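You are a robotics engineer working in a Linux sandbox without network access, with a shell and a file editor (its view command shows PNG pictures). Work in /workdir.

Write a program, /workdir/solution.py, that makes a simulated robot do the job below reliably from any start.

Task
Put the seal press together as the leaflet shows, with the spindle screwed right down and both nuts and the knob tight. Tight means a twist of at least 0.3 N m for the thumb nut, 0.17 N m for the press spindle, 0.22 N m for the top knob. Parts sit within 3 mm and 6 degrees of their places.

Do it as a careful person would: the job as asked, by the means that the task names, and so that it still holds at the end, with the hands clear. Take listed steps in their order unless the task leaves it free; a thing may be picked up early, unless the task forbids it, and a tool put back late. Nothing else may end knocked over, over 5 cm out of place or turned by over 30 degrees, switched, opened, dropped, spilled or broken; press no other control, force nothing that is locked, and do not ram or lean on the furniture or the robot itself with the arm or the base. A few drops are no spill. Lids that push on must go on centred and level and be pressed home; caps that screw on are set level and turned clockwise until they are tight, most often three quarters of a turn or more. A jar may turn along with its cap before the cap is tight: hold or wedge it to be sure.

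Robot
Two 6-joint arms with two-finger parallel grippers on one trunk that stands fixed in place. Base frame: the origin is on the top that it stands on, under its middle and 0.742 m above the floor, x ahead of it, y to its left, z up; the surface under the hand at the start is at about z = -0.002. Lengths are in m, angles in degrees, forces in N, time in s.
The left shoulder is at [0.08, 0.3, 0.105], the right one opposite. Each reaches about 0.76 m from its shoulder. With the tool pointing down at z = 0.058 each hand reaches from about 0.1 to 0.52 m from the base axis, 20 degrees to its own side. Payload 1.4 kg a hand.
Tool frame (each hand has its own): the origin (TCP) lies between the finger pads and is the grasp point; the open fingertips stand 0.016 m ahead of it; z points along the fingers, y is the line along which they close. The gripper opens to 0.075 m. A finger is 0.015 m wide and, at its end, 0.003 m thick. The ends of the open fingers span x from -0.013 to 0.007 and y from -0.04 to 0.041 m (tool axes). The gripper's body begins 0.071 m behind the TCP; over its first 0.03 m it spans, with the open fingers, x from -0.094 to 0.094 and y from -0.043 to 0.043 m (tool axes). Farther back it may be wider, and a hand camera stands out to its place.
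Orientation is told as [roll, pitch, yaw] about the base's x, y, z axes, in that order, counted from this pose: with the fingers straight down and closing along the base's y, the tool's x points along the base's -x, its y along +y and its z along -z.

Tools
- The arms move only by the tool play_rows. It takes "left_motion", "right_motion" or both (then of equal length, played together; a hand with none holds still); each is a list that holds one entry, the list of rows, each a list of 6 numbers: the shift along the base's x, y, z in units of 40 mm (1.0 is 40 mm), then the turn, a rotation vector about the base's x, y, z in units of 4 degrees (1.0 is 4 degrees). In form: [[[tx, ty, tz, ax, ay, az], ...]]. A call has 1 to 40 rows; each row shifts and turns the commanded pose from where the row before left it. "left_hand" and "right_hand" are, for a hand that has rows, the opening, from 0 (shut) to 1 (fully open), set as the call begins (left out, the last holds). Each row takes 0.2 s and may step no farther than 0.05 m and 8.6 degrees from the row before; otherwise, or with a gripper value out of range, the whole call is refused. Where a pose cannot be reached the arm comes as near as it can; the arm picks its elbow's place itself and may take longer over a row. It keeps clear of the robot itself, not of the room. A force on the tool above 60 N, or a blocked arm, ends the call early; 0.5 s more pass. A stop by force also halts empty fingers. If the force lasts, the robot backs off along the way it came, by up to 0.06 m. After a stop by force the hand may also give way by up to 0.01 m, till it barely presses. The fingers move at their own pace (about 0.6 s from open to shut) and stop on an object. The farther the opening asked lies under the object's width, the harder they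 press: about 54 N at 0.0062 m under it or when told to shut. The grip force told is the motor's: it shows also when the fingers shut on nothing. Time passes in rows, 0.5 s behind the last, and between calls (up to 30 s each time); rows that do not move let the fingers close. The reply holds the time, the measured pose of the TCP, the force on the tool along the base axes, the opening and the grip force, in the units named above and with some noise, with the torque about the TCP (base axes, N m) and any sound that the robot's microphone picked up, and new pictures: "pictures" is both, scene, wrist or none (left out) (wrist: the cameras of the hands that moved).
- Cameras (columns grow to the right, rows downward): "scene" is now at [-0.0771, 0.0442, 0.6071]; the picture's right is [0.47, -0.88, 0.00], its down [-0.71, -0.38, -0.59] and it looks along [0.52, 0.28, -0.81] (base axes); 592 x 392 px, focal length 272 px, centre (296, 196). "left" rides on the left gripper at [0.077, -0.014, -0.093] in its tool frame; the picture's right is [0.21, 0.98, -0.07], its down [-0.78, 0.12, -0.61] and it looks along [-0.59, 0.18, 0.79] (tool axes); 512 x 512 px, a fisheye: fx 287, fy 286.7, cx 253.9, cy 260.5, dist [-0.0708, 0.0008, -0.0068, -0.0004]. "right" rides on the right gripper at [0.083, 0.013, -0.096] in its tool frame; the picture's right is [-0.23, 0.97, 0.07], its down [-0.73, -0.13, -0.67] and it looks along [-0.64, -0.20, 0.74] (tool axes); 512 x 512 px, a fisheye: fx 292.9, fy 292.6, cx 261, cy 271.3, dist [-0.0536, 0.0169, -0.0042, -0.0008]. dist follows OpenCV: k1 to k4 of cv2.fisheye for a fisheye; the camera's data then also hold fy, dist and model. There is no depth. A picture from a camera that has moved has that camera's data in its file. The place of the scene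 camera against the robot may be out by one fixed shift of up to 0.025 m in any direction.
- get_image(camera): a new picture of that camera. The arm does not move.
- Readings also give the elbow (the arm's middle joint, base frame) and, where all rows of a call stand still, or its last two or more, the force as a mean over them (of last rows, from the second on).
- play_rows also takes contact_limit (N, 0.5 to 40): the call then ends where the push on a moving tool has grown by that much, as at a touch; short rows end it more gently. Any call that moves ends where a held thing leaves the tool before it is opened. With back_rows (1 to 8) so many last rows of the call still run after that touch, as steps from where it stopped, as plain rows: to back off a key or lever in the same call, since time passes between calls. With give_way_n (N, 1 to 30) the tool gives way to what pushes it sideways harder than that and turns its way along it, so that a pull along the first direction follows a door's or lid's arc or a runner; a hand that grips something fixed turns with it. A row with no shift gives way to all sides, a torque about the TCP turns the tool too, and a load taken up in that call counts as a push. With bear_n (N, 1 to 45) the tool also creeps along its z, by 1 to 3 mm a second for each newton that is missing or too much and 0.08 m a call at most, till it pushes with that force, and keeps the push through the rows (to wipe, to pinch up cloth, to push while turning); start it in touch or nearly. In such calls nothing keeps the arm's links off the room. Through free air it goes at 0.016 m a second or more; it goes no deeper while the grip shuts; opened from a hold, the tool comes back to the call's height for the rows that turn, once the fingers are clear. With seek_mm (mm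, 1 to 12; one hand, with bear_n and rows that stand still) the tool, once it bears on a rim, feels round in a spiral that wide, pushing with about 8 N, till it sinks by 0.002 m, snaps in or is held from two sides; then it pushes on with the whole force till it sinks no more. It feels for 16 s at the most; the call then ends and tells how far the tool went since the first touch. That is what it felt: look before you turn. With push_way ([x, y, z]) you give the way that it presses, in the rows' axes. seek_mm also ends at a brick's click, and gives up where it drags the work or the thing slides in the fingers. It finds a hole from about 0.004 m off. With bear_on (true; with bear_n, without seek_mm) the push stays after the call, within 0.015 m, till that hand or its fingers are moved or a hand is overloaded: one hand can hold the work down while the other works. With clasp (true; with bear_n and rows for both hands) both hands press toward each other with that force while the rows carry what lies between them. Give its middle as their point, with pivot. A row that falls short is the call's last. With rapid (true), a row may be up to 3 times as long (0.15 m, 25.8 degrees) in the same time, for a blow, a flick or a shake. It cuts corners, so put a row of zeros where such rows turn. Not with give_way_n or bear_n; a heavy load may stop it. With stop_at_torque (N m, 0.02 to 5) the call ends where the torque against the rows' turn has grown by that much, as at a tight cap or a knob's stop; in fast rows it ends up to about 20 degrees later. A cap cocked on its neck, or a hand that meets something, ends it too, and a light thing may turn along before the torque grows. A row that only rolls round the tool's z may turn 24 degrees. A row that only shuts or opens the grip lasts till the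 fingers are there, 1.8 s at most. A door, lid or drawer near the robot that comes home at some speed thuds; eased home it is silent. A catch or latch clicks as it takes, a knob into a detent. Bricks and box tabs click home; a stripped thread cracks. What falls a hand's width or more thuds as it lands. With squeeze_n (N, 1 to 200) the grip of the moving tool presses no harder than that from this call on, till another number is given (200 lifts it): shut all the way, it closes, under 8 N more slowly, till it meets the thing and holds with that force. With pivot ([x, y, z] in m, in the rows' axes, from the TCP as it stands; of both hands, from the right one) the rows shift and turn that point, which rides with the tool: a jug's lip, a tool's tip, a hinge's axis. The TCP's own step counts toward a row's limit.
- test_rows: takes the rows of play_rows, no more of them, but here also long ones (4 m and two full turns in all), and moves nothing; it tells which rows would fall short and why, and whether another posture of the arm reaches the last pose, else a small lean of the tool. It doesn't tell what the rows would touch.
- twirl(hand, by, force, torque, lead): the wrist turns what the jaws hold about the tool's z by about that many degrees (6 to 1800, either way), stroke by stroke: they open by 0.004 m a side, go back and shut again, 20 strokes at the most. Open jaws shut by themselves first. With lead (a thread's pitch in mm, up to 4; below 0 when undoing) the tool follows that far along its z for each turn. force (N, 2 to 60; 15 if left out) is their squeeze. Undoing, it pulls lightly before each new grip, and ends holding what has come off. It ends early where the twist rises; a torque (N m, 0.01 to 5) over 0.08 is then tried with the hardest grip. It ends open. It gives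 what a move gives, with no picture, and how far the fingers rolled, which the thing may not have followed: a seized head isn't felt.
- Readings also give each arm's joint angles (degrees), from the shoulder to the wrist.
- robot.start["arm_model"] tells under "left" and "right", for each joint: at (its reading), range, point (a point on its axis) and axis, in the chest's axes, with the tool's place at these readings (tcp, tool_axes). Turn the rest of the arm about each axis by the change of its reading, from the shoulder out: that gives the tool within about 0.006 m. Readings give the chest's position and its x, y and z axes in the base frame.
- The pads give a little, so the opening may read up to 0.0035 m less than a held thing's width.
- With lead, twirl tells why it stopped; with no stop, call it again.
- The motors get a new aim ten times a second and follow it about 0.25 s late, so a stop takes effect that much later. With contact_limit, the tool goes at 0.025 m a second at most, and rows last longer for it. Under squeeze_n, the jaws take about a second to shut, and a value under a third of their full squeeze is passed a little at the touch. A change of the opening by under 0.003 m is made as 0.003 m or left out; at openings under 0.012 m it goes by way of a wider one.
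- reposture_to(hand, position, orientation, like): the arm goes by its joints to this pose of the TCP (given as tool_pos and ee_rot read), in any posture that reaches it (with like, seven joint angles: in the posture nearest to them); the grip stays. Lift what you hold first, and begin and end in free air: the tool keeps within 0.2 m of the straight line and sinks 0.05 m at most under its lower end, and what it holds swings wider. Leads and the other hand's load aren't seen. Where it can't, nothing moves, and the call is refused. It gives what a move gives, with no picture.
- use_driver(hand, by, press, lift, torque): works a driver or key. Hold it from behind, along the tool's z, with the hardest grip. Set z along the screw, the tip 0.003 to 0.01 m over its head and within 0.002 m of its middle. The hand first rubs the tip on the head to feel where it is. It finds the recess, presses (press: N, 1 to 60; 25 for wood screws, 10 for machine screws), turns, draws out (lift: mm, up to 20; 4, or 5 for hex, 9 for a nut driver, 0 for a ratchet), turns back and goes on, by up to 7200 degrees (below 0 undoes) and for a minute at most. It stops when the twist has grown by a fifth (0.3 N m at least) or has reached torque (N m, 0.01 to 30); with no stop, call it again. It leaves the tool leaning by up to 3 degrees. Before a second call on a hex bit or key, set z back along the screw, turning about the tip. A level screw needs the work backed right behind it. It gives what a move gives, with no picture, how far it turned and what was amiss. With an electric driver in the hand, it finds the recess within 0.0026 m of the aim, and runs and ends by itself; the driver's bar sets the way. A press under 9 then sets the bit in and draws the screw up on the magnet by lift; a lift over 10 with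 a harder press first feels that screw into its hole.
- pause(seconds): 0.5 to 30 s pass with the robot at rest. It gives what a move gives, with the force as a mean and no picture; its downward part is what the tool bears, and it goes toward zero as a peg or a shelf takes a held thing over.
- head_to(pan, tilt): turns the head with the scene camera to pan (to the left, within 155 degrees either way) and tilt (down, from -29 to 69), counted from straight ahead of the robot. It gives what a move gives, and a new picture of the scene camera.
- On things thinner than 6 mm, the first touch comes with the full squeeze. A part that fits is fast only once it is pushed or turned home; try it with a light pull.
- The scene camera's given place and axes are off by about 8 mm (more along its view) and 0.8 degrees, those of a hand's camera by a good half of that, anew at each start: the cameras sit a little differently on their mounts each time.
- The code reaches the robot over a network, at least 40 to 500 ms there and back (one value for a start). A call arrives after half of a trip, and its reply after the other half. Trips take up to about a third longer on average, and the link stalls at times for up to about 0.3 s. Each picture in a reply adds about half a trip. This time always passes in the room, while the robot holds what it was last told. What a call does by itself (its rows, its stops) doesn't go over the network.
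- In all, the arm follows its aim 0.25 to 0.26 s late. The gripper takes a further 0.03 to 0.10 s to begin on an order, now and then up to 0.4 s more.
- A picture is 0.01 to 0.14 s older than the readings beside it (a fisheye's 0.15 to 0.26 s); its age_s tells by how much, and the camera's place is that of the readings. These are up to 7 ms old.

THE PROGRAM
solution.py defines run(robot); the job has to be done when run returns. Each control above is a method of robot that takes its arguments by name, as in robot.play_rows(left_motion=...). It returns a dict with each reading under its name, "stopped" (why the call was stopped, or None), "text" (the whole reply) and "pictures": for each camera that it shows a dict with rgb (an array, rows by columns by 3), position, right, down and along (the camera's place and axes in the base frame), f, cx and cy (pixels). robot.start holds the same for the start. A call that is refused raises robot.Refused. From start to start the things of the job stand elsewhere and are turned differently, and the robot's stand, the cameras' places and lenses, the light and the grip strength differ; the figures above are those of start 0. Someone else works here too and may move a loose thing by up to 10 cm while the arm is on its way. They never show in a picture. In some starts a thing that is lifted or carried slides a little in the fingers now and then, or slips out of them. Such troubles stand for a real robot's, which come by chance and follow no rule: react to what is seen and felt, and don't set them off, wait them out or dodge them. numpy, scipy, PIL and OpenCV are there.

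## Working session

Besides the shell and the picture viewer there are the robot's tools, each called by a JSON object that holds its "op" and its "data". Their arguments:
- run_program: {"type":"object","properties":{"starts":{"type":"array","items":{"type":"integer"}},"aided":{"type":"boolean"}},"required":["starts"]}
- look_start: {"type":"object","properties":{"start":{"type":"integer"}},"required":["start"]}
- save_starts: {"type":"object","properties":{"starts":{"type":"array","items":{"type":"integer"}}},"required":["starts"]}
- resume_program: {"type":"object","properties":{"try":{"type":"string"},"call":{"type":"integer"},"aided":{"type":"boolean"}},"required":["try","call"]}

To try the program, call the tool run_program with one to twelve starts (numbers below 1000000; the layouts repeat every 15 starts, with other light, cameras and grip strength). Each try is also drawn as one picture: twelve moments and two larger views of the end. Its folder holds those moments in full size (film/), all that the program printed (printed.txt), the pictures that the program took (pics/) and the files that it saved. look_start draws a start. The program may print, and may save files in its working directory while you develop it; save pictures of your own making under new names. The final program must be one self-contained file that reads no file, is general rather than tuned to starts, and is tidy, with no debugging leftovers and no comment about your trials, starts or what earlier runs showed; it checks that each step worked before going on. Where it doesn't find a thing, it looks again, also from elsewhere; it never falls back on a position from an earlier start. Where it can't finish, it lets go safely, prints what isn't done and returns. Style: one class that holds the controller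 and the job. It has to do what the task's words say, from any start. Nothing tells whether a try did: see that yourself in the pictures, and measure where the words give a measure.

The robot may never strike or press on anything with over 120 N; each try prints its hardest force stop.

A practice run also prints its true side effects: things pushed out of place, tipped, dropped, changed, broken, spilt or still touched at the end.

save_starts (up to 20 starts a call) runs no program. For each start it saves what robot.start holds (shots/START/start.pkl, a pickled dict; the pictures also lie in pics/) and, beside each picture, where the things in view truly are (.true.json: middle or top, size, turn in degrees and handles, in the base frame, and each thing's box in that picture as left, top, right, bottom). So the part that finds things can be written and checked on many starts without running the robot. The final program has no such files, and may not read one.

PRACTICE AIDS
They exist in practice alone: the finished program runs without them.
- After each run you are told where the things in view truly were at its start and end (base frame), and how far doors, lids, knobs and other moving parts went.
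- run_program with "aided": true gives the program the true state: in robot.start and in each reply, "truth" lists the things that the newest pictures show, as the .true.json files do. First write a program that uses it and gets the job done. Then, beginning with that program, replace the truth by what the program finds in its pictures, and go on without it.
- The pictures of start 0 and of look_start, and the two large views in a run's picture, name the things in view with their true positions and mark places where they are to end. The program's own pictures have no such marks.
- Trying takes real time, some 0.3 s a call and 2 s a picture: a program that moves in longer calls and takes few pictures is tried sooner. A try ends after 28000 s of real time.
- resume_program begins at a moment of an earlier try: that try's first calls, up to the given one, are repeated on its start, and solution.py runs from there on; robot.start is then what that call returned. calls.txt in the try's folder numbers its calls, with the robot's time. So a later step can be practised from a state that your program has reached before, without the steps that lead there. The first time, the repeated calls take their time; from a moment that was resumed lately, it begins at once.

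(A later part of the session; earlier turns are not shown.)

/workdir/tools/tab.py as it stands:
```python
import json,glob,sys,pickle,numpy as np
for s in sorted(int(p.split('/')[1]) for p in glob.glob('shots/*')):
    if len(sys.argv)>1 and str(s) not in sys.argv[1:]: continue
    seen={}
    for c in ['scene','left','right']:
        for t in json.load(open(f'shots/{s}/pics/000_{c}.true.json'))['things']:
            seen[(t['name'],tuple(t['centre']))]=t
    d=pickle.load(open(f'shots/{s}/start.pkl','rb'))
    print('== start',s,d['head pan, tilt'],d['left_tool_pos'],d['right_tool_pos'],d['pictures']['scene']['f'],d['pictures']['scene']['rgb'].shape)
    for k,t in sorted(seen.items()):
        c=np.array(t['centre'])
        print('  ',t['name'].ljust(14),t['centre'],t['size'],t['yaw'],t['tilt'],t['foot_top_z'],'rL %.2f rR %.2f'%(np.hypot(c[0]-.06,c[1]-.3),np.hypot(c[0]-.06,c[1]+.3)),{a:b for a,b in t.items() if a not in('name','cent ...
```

```bash
cd /workdir; python3 tools/tab.py 15 16 19 27 30 | cut -c1-120; python3 - <<'E'
import os
for gl in ['osmesa','egl']:
    os.system(f"MUJOCO_GL={gl} python3 -c \"import mujoco;m=mujoco.MjModel.from_xml_string('<mujoco/>');r=mujoco.Renderer(m,64,64);print('ok',mujoco.__version__)\" 2>&1 | tail -1")
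E
```

```text
== start 15 [4.3, 55.5] [0.3997, 0.2961, 0.1299] [0.3996, -0.2963, 0.1304] 246.1 (392, 592, 3)
   counter die    [0.233, 0.085, 0.006] [0.037, 0.037, 0.017] -48.0 0 [-0.002, 0.014] rL 0.28 rR 0.42 {}
   die plate      [0.244, 0.224, 0.014] [0.144, 0.039, 0.031] 58.0 0 [-0.002, 0.029] rL 0.20 rR 0.56 {}
   fly arm        [0.314, -0.038, 0.01] [0.179, 0.028, 0.025] -122.0 0 [-0.002, 0.023] rL 0.42 rR 0.36 {}
   leaflet        [0.685, 0.015, 0.139] [0.445, 0.204, 0.281] -132.0 0 [-0.002, 0.279] rL 0.69 rR 0.70 {}
   press bridge   [0.612, 0.515, 0.008] [0.144, 0.033, 0.02] 173.0 0 [-0.002, 0.018] rL 0.59 rR 0.98 {}
   press spindle  [0.186, 0.02, 0.034] [0.029, 0.029, 0.062] -139.0 0 [0.003, 0.064] rL 0.31 rR 0.34 {}
   spindle block  [0.186, 0.02, 0.014] [0.056, 0.056, 0.032] -150.0 0 [-0.002, 0.03] rL 0.31 rR 0.34 {}
   spring sleeve  [0.098, -0.004, 0.014] [0.023, 0.023, 0.031] 104.0 0 [-0.002, 0.029] rL 0.31 rR 0.30 {}
   spring sleeve  [0.654, 0.193, 0.014] [0.023, 0.023, 0.031] -17.0 0 [-0.002, 0.029] rL 0.60 rR 0.77 {}
   thumb nut      [0.06, 0.137, 0.005] [0.025, 0.025, 0.015] 29.0 0 [-0.002, 0.013] rL 0.16 rR 0.44 {}
   thumb nut      [0.473, 0.364, 0.005] [0.025, 0.025, 0.015] 141.0 0 [-0.002, 0.013] rL 0.42 rR 0.78 {}
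   top knob       [0.415, 0.289, 0.011] [0.027, 0.027, 0.026] 62.0 0 [-0.002, 0.024] rL 0.36 rR 0.69 {}
== start 16 [-25.9, 62.0] [0.3083, 0.2964, 0.1294] [0.3995, -0.297, 0.1306] 221.5 (392, 592, 3)
   counter die    [0.079, 0.157, 0.009] [0.043, 0.043, 0.019] 40.0 0 [-0.001, 0.018] rL 0.14 rR 0.46 {}
   die plate      [0.686, -0.294, 0.017] [0.166, 0.045, 0.036] 41.0 0 [-0.001, 0.035] rL 0.86 rR 0.63 {}
   fly arm        [0.318, -0.29, 0.013] [0.206, 0.032, 0.029] -78.0 0 [-0.001, 0.028] rL 0.64 rR 0.26 {}
   leaflet        [0.59, 0.079, 0.141] [0.451, 0.207, 0.285] -45.0 0 [-0.001, 0.284] rL 0.57 rR 0.65 {}
   press bridge   [0.246, 0.065, 0.011] [0.166, 0.038, 0.023] -41.0 0 [-0.001, 0.023] rL 0.30 rR 0.41 {}
   press spindle  [0.519, -0.103, 0.016] [0.033, 0.033, 0.071] -153.0 90 [-0.001, 0.033] rL 0.61 rR 0.50 {}
   spindle block  [0.556, -0.268, 0.018] [0.064, 0.064, 0.037] -26.0 0 [-0.001, 0.036] rL 0.75 rR 0.50 {}
   spring sleeve  [0.189, -0.006, 0.017] [0.027, 0.027, 0.036] 43.0 0 [-0.001, 0.035] rL 0.33 rR 0.32 {}
   spring sleeve  [0.565, -0.179, 0.017] [0.027, 0.027, 0.036] 21.0 0 [-0.001, 0.035] rL 0.70 rR 0.52 {}
   thumb nut      [0.469, -0.275, 0.008] [0.029, 0.029, 0.017] -36.0 0 [-0.001, 0.016] rL 0.71 rR 0.41 {}
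   thumb nut      [0.516, -0.345, 0.008] [0.029, 0.029, 0.017] -39.0 0 [-0.001, 0.016] rL 0.79 rR 0.46 {}
   top knob       [0.198, -0.162, 0.014] [0.031, 0.031, 0.03] -78.0 0 [-0.001, 0.029] rL 0.48 rR 0.20 {}
== start 27 [-17.8, 58.1] [0.4, 0.2965, 0.1112] [0.3994, -0.2962, 0.1307] 278.4 (392, 592, 3)
   counter die    [0.521, -0.504, 0.005] [0.039, 0.039, 0.018] 30.0 0 [-0.004, 0.014] rL 0.93 rR 0.50 {}
   die plate      [0.448, -0.115, 0.013] [0.154, 0.041, 0.034] -54.0 0 [-0.004, 0.03] rL 0.57 rR 0.43 {}
   fly arm        [0.738, -0.32, 0.01] [0.191, 0.029, 0.027] -104.0 0 [-0.004, 0.023] rL 0.92 rR 0.68 {}
   leaflet        [0.587, -0.007, 0.133] [0.434, 0.199, 0.274] -54.0 0 [-0.004, 0.27] rL 0.61 rR 0.60 {}
   press bridge   [0.165, -0.096, 0.007] [0.154, 0.035, 0.022] -152.0 0 [-0.004, 0.018] rL 0.41 rR 0.23 {}
   press spindle  [0.509, -0.401, 0.011] [0.031, 0.031, 0.066] -83.0 90 [-0.006, 0.029] rL 0.83 rR 0.46 {}
   spindle block  [0.533, -0.35, 0.014] [0.059, 0.059, 0.035] -73.0 0 [-0.004, 0.031] rL 0.80 rR 0.48 {}
   spring sleeve  [0.174, 0.084, 0.013] [0.025, 0.025, 0.034] -28.0 0 [-0.004, 0.03] rL 0.24 rR 0.40 {}
   thumb nut      [0.07, 0.048, 0.004] [0.027, 0.027, 0.016] -2.0 0 [-0.004, 0.012] rL 0.25 rR 0.35 {}
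   thumb nut      [0.258, -0.364, 0.004] [0.027, 0.027, 0.016] 70.0 0 [-0.004, 0.012] rL 0.69 rR 0.21 {}
   top knob       [0.256, 0.004, 0.01] [0.029, 0.029, 0.028] 149.0 0 [-0.004, 0.024] rL 0.36 rR 0.36 {}
== start 30 [9.3, 57.2] [0.3991, 0.296, 0.13] [0.3996, -0.2963, 0.1305] 246.3 (392, 592, 3)
   counter die    [0.233, 0.085, 0.006] [0.037, 0.037, 0.017] -48.0 0 [-0.002, 0.014] rL 0.28 rR 0.42 {}
   die plate      [0.244, 0.224, 0.014] [0.144, 0.039, 0.031] 58.0 0 [-0.002, 0.029] rL 0.20 rR 0.56 {}
   fly arm        [0.314, -0.038, 0.01] [0.179, 0.028, 0.025] -122.0 0 [-0.002, 0.023] rL 0.42 rR 0.36 {}
   leaflet        [0.685, 0.015, 0.139] [0.445, 0.204, 0.281] -132.0 0 [-0.002, 0.279] rL 0.69 rR 0.70 {}
   press bridge   [0.612, 0.515, 0.008] [0.144, 0.033, 0.02] 173.0 0 [-0.002, 0.018] rL 0.59 rR 0.98 {}
   press spindle  [0.186, 0.02, 0.034] [0.029, 0.029, 0.062] -139.0 0 [0.003, 0.064] rL 0.31 rR 0.34 {}
   spindle block  [0.186, 0.02, 0.014] [0.056, 0.056, 0.032] -150.0 0 [-0.002, 0.03] rL 0.31 rR 0.34 {}
   spring sleeve  [0.098, -0.004, 0.014] [0.023, 0.023, 0.031] 104.0 0 [-0.002, 0.029] rL 0.31 rR 0.30 {}
   spring sleeve  [0.654, 0.193, 0.014] [0.023, 0.023, 0.031] -17.0 0 [-0.002, 0.029] rL 0.60 rR 0.77 {}
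   thumb nut      [0.06, 0.137, 0.005] [0.025, 0.025, 0.015] 29.0 0 [-0.002, 0.013] rL 0.16 rR 0.44 {}
   thumb nut      [0.473, 0.364, 0.005] [0.025, 0.025, 0.015] 141.0 0 [-0.002, 0.013] rL 0.42 rR 0.78 {}
   top knob       [0.415, 0.289, 0.011] [0.027, 0.027, 0.026] 62.0 0 [-0.002, 0.024] rL 0.36 rR 0.69 {}
AttributeError: 'NoneType' object has no attribute 'glGetError'
AttributeError: 'NoneType' object has no attribute 'eglQueryString'
```

```bash
cd /workdir && cat > tools/lib.py <<'E'
import numpy as np, cv2, pickle, time
from scipy.spatial.transform import Rotation as Rot
DOWN=np.diag([-1.,1.,-1.])
def rv(v): return Rot.from_rotvec(v).as_matrix()
def rlog(R): return Rot.from_matrix(R).as_rotvec()
def rz(a): return rv([0,0,a])
def unit(v):
    v=np.asarray(v,float); return v/np.linalg.norm(v)
def pose(R,p):
    T=np.eye(4);T[:3,:3]=R;T[:3,3]=p;return T
def inv(T): return pose(T[:3,:3].T,-T[:3,:3].T@T[:3,3])
def tool_pose(r,h):
    return pose(Rot.from_euler('xyz',r[h+'_ee_rot'],degrees=True).as_matrix()@DOWN,r[h+'_tool_pos'])
def cam_pose(p):
    R=np.array([p['right'],p['down'],p['along']]).T
    u,_,v=np.linalg.svd(R)
    return pose(u@v,p['position'])
def proj(p,X):
    X=np.asarray(X,float)
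    if p.get('model')=='fisheye':
        r=np.hypot(X[...,0],X[...,1])+1e-12;t=np.arctan2(r,X[...,2]);k=p['dist'];t2=t*t
        d=t*(1+t2*(k[0]+t2*(k[1]+t2*(k[2]+t2*k[3]))))/r
        return np.stack([p['cx']+p['f']*d*X[...,0],p['cy']+p['fy']*d*X[...,1]],-1)
    return np.stack([p['cx']+p['f']*X[...,0]/X[...,2],p['cy']+p['f']*X[...,1]/X[...,2]],-1)
def rays(p,uv):
    uv=np.asarray(uv,float)
    x=(uv[...,0]-p['cx'])/p['f'];y=(uv[...,1]-p['cy'])/p.get('fy',p['f'])
    if p.get('model')=='fisheye':
        d=np.hypot(x,y)+1e-12;t=d.copy();k=p['dist']
        for _ in range(12):
            t2=np.minimum(t*t,2);t=d/(1+t2*(k[0]+t2*(k[1]+t2*(k[2]+t2*k[3]))))
        return np.stack([x/d*np.sin(t),y/d*np.sin(t),np.cos(t)],-1)
    v=np.stack([x,y,np.ones_like(x)],-1);return v/np.linalg.norm(v,axis=-1,keepdims=True)
def app(T,X): return np.asarray(X,float)@T[:3,:3].T+T[:3,3]
def onplane(p,uv,z,T=None):
    T=cam_pose(p) if T is None else T
    d=rays(p,uv)@T[:3,:3].T
    return T[:3,3]+d*((z-T[2,3])/d[...,2:])
class Kin:
    def __init__(s,start,h):
        m=start['arm_model'][h];I=[0,1,3,4,5,6];c=np.array(start['chest position'])
        s.at=np.radians(np.array(m['at'])[I]);s.rng=np.radians(np.array(m['range'])[I])
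        s.pt=np.array(m['point'])[I]+c;s.ax=np.array([unit(m['axis'][i]) for i in I])
        u,_,v=np.linalg.svd(np.array(m['tool_axes']).T)
        s.T0=pose(u@v,np.array(m['tcp'])+c)
    def fk(s,q,full=False):
        T=np.eye(4);P=[];A=[]
        for i in range(6):
            P.append(app(T,s.pt[i]));A.append(T[:3,:3]@s.ax[i])
            R=rv(s.ax[i]*(q[i]-s.at[i]));T=T@pose(R,s.pt[i]-R@s.pt[i])
        T=T@s.T0
        return (T,np.array(P),np.array(A)) if full else T
    def ik(s,T,q):
        q=np.array(q,float)
        for _ in range(60):
            F,P,A=s.fk(q,True)
            e=np.r_[T[:3,3]-F[:3,3],0.2*rlog(T[:3,:3]@F[:3,:3].T)]
            if np.linalg.norm(e)<1e-5:break
            J=np.vstack([np.cross(A,F[:3,3]-P).T,0.2*A.T])
            d=J.T@np.linalg.solve(J@J.T+1e-4*np.eye(6),e)
            q=np.clip(q+d*min(1,0.4/np.abs(d).max()),s.rng[:,0],s.rng[:,1])
        return q,np.linalg.norm(e)
def joints(r,h): return np.radians(np.array(r[h+'_joint angles'])[[0,1,3,4,5,6]])
class Bot:
    def __init__(s,robot):
        s.robot=robot;s.r=robot.start;s.log=[('start',{},robot.start)]
        s.cmd={h:tool_pose(s.r,h) for h in('left','right')}
    def call(s,name,**k):
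        t=time.time()
        s.r=getattr(s.robot,name)(**k);s.r['cmd']={h:T.copy() for h,T in s.cmd.items()};s.r['wall']=time.time()-t
        s.log.append((name,k,s.r));return s.r
    def rows(s,A,B,step=0.03,turn=7):
        d=B[:3,3]-A[:3,3];w=np.degrees(rlog(B[:3,:3]@A[:3,:3].T))
        n=max(1,int(np.ceil(max(np.linalg.norm(d)/step,np.linalg.norm(w)/turn))))
        return [list(map(float,np.r_[d/n/0.04,w/n/4]))]*n
    def move(s,h,T,step=0.03,turn=7,still=2,grip=None,**k):
        rows=s.rows(s.cmd[h],T,step,turn)+[[0.]*6]*still
        s.cmd[h]=T.copy()
        if grip is not None:k[h+'_hand']=grip
        while rows:
            kk=dict(k)
            if len(rows)>40: kk.pop('pictures',None)
            r=s.call('play_rows',**{h+'_motion':[rows[:40]]},**kk);rows=rows[40:]
            if r['stopped']:print('STOP',r['stopped']);break
        return r
    def save(s,n='log.pkl'): pickle.dump(s.log,open(n,'wb'))
E
python3 - <<'E'
import sys;sys.path.insert(0,'tools')
from lib import *
d=pickle.load(open('shots/0/start.pkl','rb'))
p=d['pictures']['scene']
print(onplane(p,[[332,186],[326,170],[341,202]],0.012))
K=Kin(d,'left');print(K.fk(joints(d,'left')));print(tool_pose(d,'left'))
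for s in [0,1,2,3,5,6,7,8,15,16,17,30,31]:
    d=pickle.load(open(f'shots/{s}/start.pkl','rb'))
    for h in['left','right']:
        p=d['pictures'][h];C=inv(tool_pose(d,h))@cam_pose(p)
        print(s,h,C[:3,3].round(3),C[:3,2].round(2),C[:3,0].round(2),p['f'],p['rgb'].shape,p.get('model'),p.get('dist'))
E
```

```text
[[0.38101609 0.17489663 0.012     ]
 [0.4270083  0.2139248  0.012     ]
 [0.34263267 0.13210288 0.012     ]]
[[-0.99995268 -0.00691824  0.00683986  0.39920332]
 [-0.00698999  0.99992021 -0.01052235  0.29606382]
 [-0.00676652 -0.01056966 -0.99992125  0.12973209]
 [ 0.          0.          0.          1.        ]]
[[-0.99995126 -0.00690777  0.00705381  0.3993    ]
 [-0.00698109  0.99992131 -0.01042279  0.2962    ]
 [-0.00698126 -0.01047153 -0.9999208   0.1299    ]
 [ 0.          0.          0.          1.        ]]
0 left [ 0.077 -0.014 -0.093] [-0.59  0.18  0.79] [ 0.21  0.98 -0.07] 287.0 (512, 512, 3) fisheye [-0.0708  0.0008 -0.0068 -0.0004]
0 right [ 0.083  0.012 -0.097] [-0.64 -0.2   0.74] [-0.23  0.97  0.07] 292.9 (512, 512, 3) fisheye [-0.0536  0.0169 -0.0042 -0.0008]
1 left [ 0.08  -0.019 -0.092] [-0.67  0.14  0.73] [0.24 0.97 0.03] 291.0 (512, 512, 3) fisheye [-0.061  -0.0043 -0.0021 -0.0014]
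1 right [ 0.081  0.01  -0.095] [-0.63 -0.14  0.76] [-0.29  0.96 -0.06] 281.6 (512, 512, 3) fisheye [-0.0733  0.0026  0.0005 -0.0007]
2 left [ 0.079 -0.015 -0.094] [-0.7   0.15  0.7 ] [ 0.2   0.98 -0.01] 290.2 (512, 512, 3) fisheye [-0.0334  0.0093 -0.0011 -0.0017]
2 right [ 0.082  0.016 -0.095] [-0.69 -0.18  0.7 ] [-0.25  0.97 -0.  ] 282.3 (512, 512, 3) fisheye [-0.0705 -0.0072 -0.0028 -0.0008]
3 left [ 0.078 -0.018 -0.092] [-0.62  0.17  0.77] [0.29 0.96 0.01] 271.6 (512, 512, 3) fisheye [-0.0462  0.0119 -0.0023 -0.0007]
3 right [ 0.084  0.022 -0.095] [-0.59 -0.12  0.8 ] [-0.28  0.96 -0.06] 275.3 (512, 512, 3) fisheye [-0.0477 -0.0181 -0.0028 -0.0009]
5 left [ 0.072 -0.02  -0.091] [-0.65  0.14  0.75] [0.24 0.97 0.03] 281.9 (512, 512, 3) fisheye [-0.0606  0.0017 -0.0019 -0.0013]
5 right [ 0.078  0.012 -0.093] [-0.62 -0.11  0.77] [-0.27  0.96 -0.07] 282.8 (512, 512, 3) fisheye [-0.0368 -0.0005 -0.0008 -0.0012]
6 left [ 0.078 -0.012 -0.094] [-0.67  0.18  0.72] [0.27 0.96 0.02] 291.1 (512, 512, 3) fisheye [-0.0244 -0.0145 -0.0024 -0.0008]
6 right [ 0.079  0.018 -0.092] [-0.6  -0.14  0.79] [-0.18  0.98  0.04] 291.2 (512, 512, 3) fisheye [-0.0306  0.0045 -0.0016 -0.0009]
7 left [ 0.081 -0.01  -0.094] [-0.71  0.09  0.7 ] [0.17 0.98 0.05] 289.0 (512, 512, 3) fisheye [-0.0575 -0.0011 -0.0043 -0.0005]
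7 right [ 0.08   0.019 -0.096] [-0.61 -0.15  0.77] [-0.25  0.97 -0.  ] 303.2 (512, 512, 3) fisheye [-0.0729 -0.0021 -0.0077 -0.0004]
8 left [ 0.085 -0.015 -0.094] [-0.65  0.1   0.75] [0.23 0.97 0.07] 292.7 (512, 512, 3) fisheye [-0.0934  0.008  -0.0058 -0.0004]
8 right [ 0.079  0.014 -0.095] [-0.6  -0.11  0.8 ] [-0.26  0.96 -0.06] 268.1 (512, 512, 3) fisheye [-0.0112 -0.003  -0.0048 -0.0015]
15 left [ 0.076 -0.019 -0.092] [-0.68  0.15  0.72] [ 0.21  0.98 -0.  ] 292.4 (512, 512, 3) fisheye [-0.0571  0.0146  0.0008 -0.0008]
15 right [ 0.084  0.01  -0.095] [-0.63 -0.18  0.76] [-0.16  0.98  0.1 ] 284.8 (512, 512, 3) fisheye [-0.0613 -0.0048  0.0024 -0.0006]
16 left [ 0.082 -0.023 -0.096] [-0.69  0.07  0.72] [0.21 0.97 0.1 ] 272.5 (512, 512, 3) fisheye [-0.0499 -0.0066 -0.0005 -0.0018]
16 right [ 0.079  0.02  -0.093] [-0.61 -0.13  0.78] [-0.15  0.99  0.05] 277.3 (512, 512, 3) fisheye [-0.0756  0.0022 -0.0031 -0.0013]
17 left [ 0.077 -0.019 -0.091] [-0.64  0.08  0.76] [0.19 0.98 0.06] 275.3 (512, 512, 3) fisheye [-0.0398  0.012  -0.0034 -0.0008]
17 right [ 0.082  0.019 -0.097] [-0.7  -0.16  0.7 ] [-0.24  0.97 -0.02] 272.3 (512, 512, 3) fisheye [-0.0449  0.0082 -0.0015 -0.0012]
30 left [ 0.077 -0.019 -0.092] [-0.6   0.14  0.79] [ 0.18  0.98 -0.04] 298.9 (512, 512, 3) fisheye [-0.0703  0.0152 -0.0016 -0.0014]
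30 right [ 0.078  0.016 -0.096] [-0.66 -0.09  0.74] [-0.11  0.99  0.02] 296.8 (512, 512, 3) fisheye [-0.0532  0.0008 -0.0029 -0.0013]
31 left [ 0.081 -0.014 -0.091] [-0.63  0.07  0.77] [ 0.1   0.99 -0.01] 308.9 (512, 512, 3) fisheye [-0.0982  0.0001 -0.0006 -0.0012]
31 right [ 0.079  0.018 -0.096] [-0.58 -0.18  0.79] [-0.2   0.98  0.08] 299.6 (512, 512, 3) fisheye [-0.0858 -0.0002 -0.0026 -0.0013]
```

```bash
cd /workdir && cat > tools/e1.py <<'E'
def ori(yaw,pitch=0,roll=0):
    return rz(np.radians(yaw))@rv([0,-np.radians(pitch),0])@rz(np.radians(roll))@DOWN
B=np.array([0.381,0.175,0])
def plan():
    P=[]
    P.append(pose(ori(-20),B+[0,0,0.14]))
    P.append(pose(ori(-20),B+[0.05,-0.02,0.13]))
    P.append(pose(ori(-20,0,60),B+[0.02,0.03,0.13]))
    P.append(pose(ori(-20,0,105),B+[0.0,0.04,0.13]))
    P.append(pose(ori(-20,25,60),B+[0.04,0.03,0.15]))
    P.append(pose(ori(-20,25,-60),B+[0.02,-0.04,0.15]))
    P.append(pose(ori(-20,0,-60),B+[0.01,-0.04,0.13]))
    P.append(pose(ori(-20,0,-105),B+[-0.02,-0.03,0.13]))
    P.append(pose(ori(-20,0,-20),B+[0.03,-0.03,0.12]))
    P.append(pose(ori(-20,0,-20),B+[0.03,-0.03,0.07]))
    P.append(pose(ori(-20,0,-20),B+[0.0,0,0.06]))
    P.append(pose(ori(-20,0,-20),B+[-0.06,0.055,0.05]))
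    P.append(pose(ori(-20,0,-10),[0.26,0.215,0.07]))
    P.append(pose(ori(-20,0,-10),[0.28,0.2,0.13]))
    P.append(pose(ori(-50,0,0),[0.245,0.07,0.12]))
    P.append(pose(ori(-50,0,0),[0.245,0.07,0.05]))
    P.append(pose(ori(-50,0,20),[0.33,-0.048,0.07]))
    P.append(pose(ori(-50,-20,20),[0.33,-0.048,0.07]))
    P.append(pose(ori(-50,0,20),[0.3,0.0,0.13]))
    P.append(pose(ori(-65,0,0),[0.195,0.0,0.11]))
    P.append(pose(ori(-65,0,0),[0.16,0.075,0.09]))
    P.append(pose(ori(-65,0,0),[0.15,0.09,0.05]))
    P.append(pose(ori(-83,0,0),[0.1,0.05,0.07]))
    P.append(pose(ori(-83,0,0),[0.105,-0.01,0.07]))
    P.append(pose(ori(-50,0,0),[0.2,0.15,0.14]))
    P.append(pose(ori(0,0,0),[0.4,0.29,0.14]))
    P.append(pose(ori(0,0,0),[0.425,0.29,0.06]))
    P.append(pose(ori(10,0,0),[0.48,0.365,0.05]))
    P.append(pose(ori(20,30,60),[0.6,0.5,0.08]))
    P.append(pose(ori(20,35,60),[0.61,0.52,0.06]))
    P.append(pose(ori(-20,35,0),[0.55,0.15,0.17]))
    P.append(pose(ori(-25,45,-30),[0.6,0.09,0.2]))
    P.append(pose(ori(-25,50,-30),[0.68,0.13,0.23]))
    P.append(pose(ori(-30,50,-20),[0.61,0.0,0.24]))
    P.append(pose(ori(-30,35,-20),[0.57,0.03,0.13]))
    P.append(pose(ori(-30,35,-20),[0.62,0.12,0.13]))
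    return P
def run(robot):
    import os
    print(os.getcwd(),os.path.exists('/workdir/tools/lib.py'))
    b=Bot(robot)
    for T in plan():
        r=b.move('left',T,pictures='wrist')
        M=tool_pose(r,'left')
        print(len(b.log)-1,r['time'],round(r['wall'],1),((M-T)[:3,3]*1e3).round(1),np.degrees(rlog(M[:3,:3]@T[:3,:3].T)).round(1),r['left_force'],r['left_joint angles'])
    print(r['text'])
    b.save()
if __name__=='__main__':
    d=pickle.load(open('shots/0/start.pkl','rb'));K=Kin(d,'left');q=joints(d,'left')
    for T in plan():
        q,e=K.ik(T,q);print(np.degrees(q).round(),round(e,4))
E
cat tools/lib.py tools/e1.py > solution.py; python3 solution.py
```

```text
[21. 27. 68. 85. 90.  1.] 0.0
[21. 43. 43. 88. 90.  1.] 0.03
[10. 25. 73. 82. 90. 50.] 0.0
[ 7. 12. 90. 78. 90. 92.] 0.0
[ 7.  6. 96. 54. 85. 48.] 0.0
[ 33.   7.  94.  54.  96. -48.] 0.0
[ 32.  29.  67.  84.  90. -48.] 0.0
[ 35.  14.  88.  78.  90. -90.] 0.0
[ 25.  37.  57.  86.  90. -15.] 0.0
[ 25.  36.  70.  74.  90. -15.] 0.0
[ 23.  26.  87.  67.  90. -17.] 0.0
[ 18.  11. 110.  59.  90. -22.] 0.0
[ 24.  -1. 118.  63.  90.  -6.] 0.0
[ 25.   3. 100.  77.  90.  -5.] 0.0
[51. 15. 89. 76. 90.  1.] 0.0
[ 51.  17. 102.  61.  90.   1.] 0.0
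[50. 54. 37. 88. 90. 20.] 0.0006
[50. 73.  4. 88. 90. 20.] 0.1152
[ 49. 118.   2.  88.  90.  19.] 0.4254
[ 65. 118.   2.  88.  90.   1.] 0.4034
[ 66. 118.   2.  88.  90.   1.] 0.3959
[ 66. 118.   2.  88.  90.   1.] 0.3639
[ 79. 118.   2.  88.  89.  -3.] 0.3757
[ 82. 118.   2.  88.  90.  -1.] 0.3657
[ 56. 118.   2.  88.  92.   4.] 0.4562
[  5. 118.   2.  88.  92.   3.] 0.4328
[  1. 118.   2.  88.  90.   1.] 0.3555
[ -9. 118.   2.  88.  90.   1.] 0.3547
[-25. 118.   2.  88.  86.  55.] 0.4702
[-26. 118.   2.  88.  85.  53.] 0.4699
[ 17. 118.   2.  88.  91.  -0.] 0.5296
[ 24. 118.   2.  88.  92. -30.] 0.5924
[ 16. 118.   2.  88.  83. -37.] 0.6528
[ 30. 118.   2.  88.  89. -18.] 0.6528
[ 29. 118.   2.  88.  90. -20.] 0.5214
[ 18. 118.   2.  88.  83. -30.] 0.5268
```

```bash
cd /workdir && python3 - <<'E'
import re
s=open('tools/lib.py').read()
a=s.index("    def ik(s,T,q):");b=s.index("def joints")
s=s[:a]+'''    def ik(s,T,q=None):
        sg=-np.sign(s.ax[0][2]);W=app(T,[-0.0440,0,-0.1663])-[s.pt[0][0],s.pt[0][1],s.pt[1][2]]
        a=np.arctan2(W[1],W[0]);R=rz(-a)@T[:3,:3];z=R[:,2]
        ph=np.arctan2(z[0],z[2])%(2*np.pi);side=np.arcsin(z[1])
        r=np.hypot(W[0],W[1])-0.02-0.074*np.sin(ph);h=W[2]-0.074*np.cos(ph)
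        L1,L2=0.264,0.2522;d=np.hypot(r,h)
        c=(d*d-L1*L1-L2*L2)/(2*L1*L2);e=np.arccos(np.clip(c,-1,1))
        q2=np.arctan2(r,h)-np.arctan2(L2*np.sin(e),L1+L2*np.cos(e));q3=e+np.radians(13.76)
        R0=rv([0,ph-np.pi,0])@rv([side,0,0])@DOWN;M=R0.T@R;roll=np.arctan2(M[1,0],M[0,0])
        q=np.array([-sg*a,q2,q3,ph-q2-q3,np.pi/2+sg*side,-sg*roll])
        q=np.clip(q,s.rng[:,0],s.rng[:,1]);F=s.fk(q)
        return q,np.linalg.norm(np.r_[T[:3,3]-F[:3,3],0.2*rlog(T[:3,:3]@F[:3,:3].T)])
'''+s[b:]
open('tools/lib.py','w').write(s)
E
cat tools/lib.py tools/e1.py > solution.py; python3 solution.py | cat -n
```

```text
     1	[21. 27. 68. 85. 90.  1.] 0.0
     2	[21. 43. 44. 88. 90.  1.] 0.0284
     3	[10. 25. 73. 82. 90. 50.] 0.0
     4	[ 7. 12. 90. 78. 90. 92.] 0.0001
     5	[ 7.  6. 96. 54. 85. 48.] 0.0
     6	[ 33.   7.  94.  54.  96. -48.] 0.0001
     7	[ 32.  29.  67.  84.  90. -48.] 0.0001
     8	[ 35.  14.  88.  78.  90. -90.] 0.0001
     9	[ 25.  37.  57.  86.  90. -15.] 0.0
    10	[ 25.  36.  70.  74.  90. -15.] 0.0
    11	[ 23.  26.  87.  67.  90. -17.] 0.0
    12	[ 18.  11. 110.  59.  90. -22.] 0.0
    13	[ 24.  -1. 118.  63.  90.  -6.] 0.0
    14	[ 25.   3. 100.  77.  90.  -5.] 0.0
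    15	[51. 15. 89. 76. 90.  1.] 0.0
    16	[ 51.  17. 102.  61.  90.   1.] 0.0
    17	[50. 54. 37. 88. 90. 20.] 0.0007
    18	[50. 72. 14. 88. 90. 20.] 0.1178
    19	[49. 37. 54. 88. 90. 19.] 0.0046
    20	[66. 22. 81. 77. 90.  1.] 0.0
    21	[ 66.   5. 108.  68.  90.   1.] 0.0
    22	[ 66.   3. 119.  58.  90.   1.] 0.0
    23	[ 81.   7. 110.  63.  90.  -2.] 0.0
    24	[82. 20. 94. 66. 90. -1.] 0.0
    25	[ 48.  -5. 106.  79.  90.  -2.] 0.0
    26	[ 2. 26. 69. 85. 90.  2.] 0.0
    27	[ 1. 32. 79. 70. 90.  1.] 0.0
    28	[-9. 48. 53. 78. 90.  1.] 0.0
    29	[-25.  51.  46.  53.  88.  56.] 0.0
    30	[-26.  50.  54.  41.  86.  55.] 0.0001
    31	[17. 34. 54. 57. 88. -3.] 0.0001
    32	[ 23.  45.  34.  56.  89. -31.] 0.0001
    33	[ 16.  56.  14.  60.  83. -36.] 0.0392
    34	[ 30.  54.  14.  62.  90. -20.] 0.0358
    35	[ 29.  58.  21.  66.  90. -21.] 0.0001
    36	[ 18.  62.  14.  70.  83. -30.] 0.0083
```

```bash
cd /workdir && sed -i 's/P.append(pose(ori(-20),B+\[0.05,-0.02,0.13\]))/P.append(pose(ori(-20,10),B+[0.05,-0.02,0.13]))/; /ori(-50,-20,20)/d; s/ori(-50,0,20),\[0.33/ori(-50,8,20),[0.33/; s/ori(-50,0,20),\[0.3,/ori(-50,6,20),[0.3,/; s/\[0.68,0.13,0.23\]/[0.635,0.14,0.22]/; s/\[0.61,0.0,0.24\]/[0.575,0.02,0.23]/; s/\[0.62,0.12,0.13\]/[0.6,0.125,0.13]/' tools/e1.py && cat tools/lib.py tools/e1.py > solution.py; python3 solution.py | awk '{print $NF}' | xargs
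```

```text
0.0 0.0 0.0 0.0001 0.0 0.0001 0.0001 0.0001 0.0 0.0 0.0 0.0 0.0 0.0 0.0 0.0 0.0 0.0 0.0 0.0 0.0 0.0 0.0 0.0 0.0 0.0 0.0 0.0 0.0001 0.0001 0.0001 0.0001 0.0001 0.0001 0.0001
```

{"op": "run_program", "data": {"starts": [0], "aided": true}}

```text
start 0: the program ran to its end; ended at 77 s after 35 calls; force stops 0; side effects: none; picture: runs/004_start0/film.png
truly, at the start (base frame, m): counter die middle [0.233, 0.085, 0.006], turned -48.0 degrees; spring sleeve middle [0.654, 0.193, 0.014], turned -17.0 degrees; spring sleeve middle [0.098, -0.004, 0.014], turned 104.0 degrees; die plate middle [0.244, 0.224, 0.014], turned 58.0 degrees; press bridge middle [0.612, 0.515, 0.008], turned 173.0 degrees; fly arm middle [0.314, -0.038, 0.01], turned -122.0 degrees; thumb nut middle [0.473, 0.364, 0.005], turned 141.0 degrees; thumb nut middle [0.06, 0.137, 0.005], turned 29.0 degrees; press spindle middle [0.186, 0.02, 0.034], turned -139.0 degrees; top knob middle [0.415, 0.289, 0.011], turned 62.0 degrees; spindle block middle [0.186, 0.02, 0.014], turned -150.0 degrees; leaflet middle [0.685, 0.015, 0.139], turned -132.0 degrees
truly, at the end (base frame, m): counter die middle [0.233, 0.085, 0.006], turned -48.0 degrees; spring sleeve middle [0.654, 0.193, 0.014], turned -17.0 degrees; spring sleeve middle [0.098, -0.004, 0.014], turned 104.0 degrees; die plate middle [0.244, 0.224, 0.014], turned 58.0 degrees; press bridge middle [0.612, 0.515, 0.008], turned 173.0 degrees; fly arm middle [0.314, -0.038, 0.01], turned -122.0 degrees; thumb nut middle [0.06, 0.137, 0.005], turned 29.0 degrees; press spindle middle [0.186, 0.02, 0.034], turned -139.0 degrees; top knob middle [0.415, 0.289, 0.011], turned 62.0 degrees; leaflet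 middle [0.685, 0.015, 0.139], turned -132.0 degrees; spindle block middle [0.186, 0.02, 0.014], turned -150.0 degrees
0.8 -1. ] [0.5 0.4 0. ] [1.9, -3.2, 1.3] [65.9, 4.9, 0.0, 107.8, 67.9, 89.8, 0.9]
21 45.7 1.9 [-0.1  1.1 -0.3] [ 0.5  0.4 -0.4] [1.2, -3.6, 0.6] [66.4, 3.1, 0.0, 118.9, 58.5, 89.8, 1.0]
22 47.4 1.8 [-1.2 -0.9 -1.2] [-0.1  0.2  0.6] [0.3, 3.3, 0.7] [81.3, 6.9, 0.0, 110.1, 62.8, 89.8, -1.1]
23 49.1 1.9 [-0.2 -0.7 -0.4] [-0.2  0.2  0.5] [-0.9, 3.8, -0.4] [81.8, 19.6, 0.0, 94.1, 66.1, 89.8, -0.7]
24 51.6 2.4 [-0.6 -0.3 -2.5] [0.2 0.2 0.4] [1.0, -0.6, -3.5] [47.6, -4.8, 0.0, 106.4, 78.7, 90.0, -2.0]
25 54.5 2.7 [-1.9  1.1  0.5] [ 0.3 -0.3 -0.4] [-5.5, 1.3, -1.8] [1.5, 25.0, 0.0, 70.4, 84.3, 90.3, 1.1]
26 56.2 1.8 [-1.6  0.6  3.2] [ 0.4  0.1 -0.3] [0.1, -0.6, 0.1] [1.5, 31.4, 0.0, 78.5, 70.2, 90.3, 1.2]
27 58.1 2.0 [0.6 1.9 0.8] [ 0.5 -0.5  0.5] [-6.3, -1.2, -1.2] [-9.0, 47.6, 0.0, 54.1, 77.6, 90.4, 1.5]
28 61.5 3.0 [-3.2 -1.5  0.4] [-0.4  0.5 -0.5] [-2.3, -0.9, 0.4] [-24.7, 51.1, 0.0, 45.8, 53.8, 87.2, 55.5]
29 63.0 2.1 [-3.  -0.1 -3.4] [-0.3  0.7  0.7] [6.0, 2.4, 1.3] [-26.3, 50.3, 0.0, 54.8, 40.8, 86.9, 55.4]
30 66.9 3.3 [-1.9 -2.2  0.4] [-0.9 -0.3  0.4] [-6.6, 2.3, -2.6] [16.7, 32.9, 0.0, 55.9, 55.5, 87.7, -2.0]
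31 69.2 2.2 [-4.7  1.2  0.2] [-0.2  0.8  0.6] [-5.8, 2.7, -3.1] [23.2, 43.9, 0.0, 35.5, 56.2, 88.7, -30.5]
32 70.9 1.8 [-1.4  3.3  0.7] [0.2 0.2 0.9] [0.9, 0.1, 1.6] [16.1, 46.1, 0.0, 30.0, 54.4, 84.0, -35.3]
33 73.0 2.1 [-0.3 -1.8  2.7] [-0.1 -0.7 -0.5] [-6.7, 3.1, -2.8] [30.2, 46.0, 0.0, 27.1, 56.2, 89.9, -20.4]
34 75.0 2.1 [-1.6  1.6 -2.4] [0.5 0.1 0.3] [4.5, -2.8, 0.5] [29.4, 55.6, 0.0, 26.2, 63.5, 90.0, -20.5]
35 76.9 1.8 [-2.1  3.8 -2.9] [0.6 0.7 1. ] [6.9, -2.6, 3.0] [18.0, 49.8, 0.0, 36.9, 59.7, 84.0, -29.2]
time: 76.9
left_tool_pos: [0.5979, 0.1288, 0.1271]
left_ee_rot: [13.2, -31.7, -52.8]
left_force: [6.9, -2.6, 3.0]
left_mean force: [7.37, -2.08, 2.07]
left_ft_torque: [0.04, 0.05, 0.06]
left_grip_width: 0.075
left_grip_force: 0.1
left_joint angles: [18.0, 49.8, 0.0, 36.9, 59.7, 84.0, -29.2]
left_elbow: [0.2709, 0.231, 0.2749]
right_tool_pos: [0.3998, -0.2963, 0.1307]
right_ee_rot: [0.5, -0.5, -0.5]
right_force: [-0.6, 0.7, -0.6]
right_mean force: [0.12, -0.17, 0.15]
right_ft_torque: [0.0, -0.03, -0.01]
right_grip_width: 0.075
right_grip_force: 0.1
right_joint angles: [0.3, 24.8, 0.0, 72.9, 81.8, 89.5, 0.8]
right_elbow: [0.191, -0.2991, 0.3449]
left joints allow a turn about the tool's z of: [90.0, -150.0]
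chest position: [-0.0001, 0.0001, 0.1049]
chest axes: [[1.0, 0.0, 0.0], [0.0, 1.0, 0.0], [0.0, 0.0, 1.0]]
head pan, tilt: [28.0, 54.1]
```

```bash
cd /workdir; ls runs/004_start0 runs/004_start0/pics | head -30; head -22 runs/004_start0/printed.txt; cat > tools/mont.py <<'E'
import sys,pickle,cv2,numpy as np
def montage(ims,out,cols=3,scale=1.0):
    ims=[cv2.resize(i,None,fx=scale,fy=scale,interpolation=cv2.INTER_CUBIC if scale>=1 else cv2.INTER_AREA) for i in ims]
    H=max(i.shape[0] for i in ims);W=max(i.shape[1] for i in ims)
    ims=[cv2.copyMakeBorder(i,0,H-i.shape[0],0,W-i.shape[1],0) for i in ims]
    while len(ims)%cols: ims.append(ims[0]*0)
    cv2.imwrite(out,np.vstack([np.hstack(ims[i:i+cols]) for i in range(0,len(ims),cols)]))
if __name__=='__main__':
    L=pickle.load(open(sys.argv[1]+'/log.pkl','rb'));ims=[]
    for i in eval(sys.argv[2]):
        for c,p in L[i][2]['pictures'].items():
            im=np.ascontiguousarray(p['rgb'][...,::-1]);cv2.putText(im,f'{i}{c[0]}',(2,20),0,0.7,(0,255,255),2);ims.append(im)
    montage(ims,sys.argv[3],int(sys.argv[4]),float(sys.argv[5]))
E
python3 tools/mont.py runs/004_start0 "range(1,13)" tmp/a.png 4 0.95; python3 tools/mont.py runs/004_start0 "[13,16,17,19,20,21,22,23,26,27,28,29]" tmp/b.png 4 0.95;python3 tools/mont.py runs/004_start0 "range(30,36)" tmp/c.png 3 1.3
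```

```text
runs/004_start0:
calls.txt
film
film.png
log.pkl
pics
printed.txt
solution.py

runs/004_start0/pics:
000_left.json
000_left.png
000_right.json
000_right.png
000_scene.json
000_scene.png
001_left.json
001_left.png
002_left.json
002_left.png
003_left.json
003_left.png
005_left.json
005_left.png
006_left.json
006_left.png
008_left.json
008_left.png
009_left.json
009_left.png
/workdir/runs/004_start0 True
1 2.0 2.2 [-1.4 -1.1  0.6] [-0.7 -0.4 -0.3] [-5.9, 2.4, -2.5] [21.2, 26.0, 0.0, 68.8, 84.6, 89.5, 0.8]
2 3.5 1.6 [-4.3  0.   1.6] [-0.3  0.7 -0.4] [-5.5, 2.4, -2.2] [21.3, 29.3, 0.0, 65.2, 76.1, 89.7, 1.0]
3 6.4 2.7 [ 1.5  1.3 -1.2] [ 0.4 -0.  -0.8] [1.0, 0.0, 0.1] [10.1, 25.0, 0.0, 73.1, 82.0, 90.4, 49.4]
4 8.9 2.6 [-2.   0.8 -0.8] [ 0.5  0.6 -0.5] [4.6, -0.1, 1.4] [7.4, 12.3, 0.0, 89.9, 78.4, 90.4, 91.8]
5 11.6 2.5 [-1.1  0.7 -1.2] [0.4 0.6 0.9] [3.3, -1.1, 1.9] [7.5, 6.0, 0.0, 95.6, 54.6, 85.3, 49.3]
6 16.3 3.9 [-2.4 -1.2 -2.2] [-0.1  0.9  0.4] [2.1, -2.0, 1.4] [33.4, 7.5, 0.0, 94.1, 54.8, 95.3, -47.2]
7 18.2 1.8 [ 1.2 -0.3  0.4] [ 0.3 -0.9  0.7] [-5.2, 2.9, -2.0] [31.8, 28.7, 0.0, 67.4, 83.4, 90.6, -47.5]
8 20.7 2.4 [-0.2  0.8 -1.4] [0.8 0.2 0.7] [3.9, -3.3, 1.2] [34.9, 14.4, 0.0, 87.6, 78.6, 90.5, -89.4]
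9 24.4 3.0 [0.8 0.1 0.3] [ 0.2 -0.7 -0.5] [-7.0, 2.3, -4.1] [25.6, 36.2, 0.0, 57.7, 85.5, 90.4, -14.9]
10 25.9 1.9 [-0.3  0.2  1.1] [ 0.4 -0.1 -0.4] [1.4, -1.3, 0.3] [25.7, 35.7, 0.0, 69.9, 74.4, 90.4, -14.7]
11 27.4 1.7 [ 7.7 -6.7 -2.3] [-1.  -1.9 -0.6] [5.3, -5.7, 2.4] [23.9, 26.6, 0.0, 86.7, 64.5, 89.9, -16.8]
12 29.1 2.2 [ 68.3 -61.5   4.9] [-15.2 -15.3  -7.1] [12.7, -26.9, 8.2] [20.1, 11.1, 0.0, 108.5, 41.4, 80.0, -25.4]
13 30.8 1.9 [ 2.5 -3.2 -1.3] [-0.5  0.1 -0.6] [4.0, -0.3, 0.6] [24.3, -0.2, 0.0, 117.7, 62.3, 89.4, -6.2]
14 32.5 1.7 [ 0.9 -1.2 -0.7] [-0.6 -0.  -0.5] [-2.9, 3.4, -1.6] [25.2, 2.9, 0.0, 100.6, 76.2, 89.5, -5.3]
15 34.6 1.9 [-0.8 -1.4  1. ] [-0.2  0.2 -0.5] [-2.0, 2.8, -2.3] [51.2, 14.8, 0.0, 88.7, 76.5, 89.7, 0.7]
16 36.3 1.9 [-3.1 -1.   2.3] [ 0.   0.4 -0.5] [0.2, 0.0, 1.3] [51.5, 16.6, 0.0, 102.2, 61.5, 89.7, 1.0]
17 38.5 2.4 [ 1.1 -2.7  2.2] [-0.4  0.  -0.6] [-0.6, -0.9, 1.7] [50.3, 42.3, 0.0, 58.0, 71.5, 89.7, 19.7]
18 40.2 1.8 [ 0.9 -2.9 -1.3] [-0.1  0.1  0.2] [0.9, 0.0, -1.5] [49.2, 30.4, 0.0, 64.3, 79.2, 89.8, 19.4]
19 42.5 2.5 [-0.6 -0.6 -0.7] [0.5 0.4 0.8] [2.4, -4.4, 1.0] [65.6, 23.1, 0.0, 80.4, 77.1, 89.8, 1.4]
20 44.2 2.1 [-0.8  0.8 -1. ] [0.5 0.4 0. ] [1.9, -3.2, 1.3] [65.9, 4.9, 0.0, 107.8, 67.9, 89.8, 0.9]
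21 45.7 1.9 [-0.1  1.1 -0.3] [ 0.5  0.4 -0.4] [1.2, -3.6, 0.6] [66.4, 3.1, 0.0, 118.9, 58.5, 89.8, 1.0]
```

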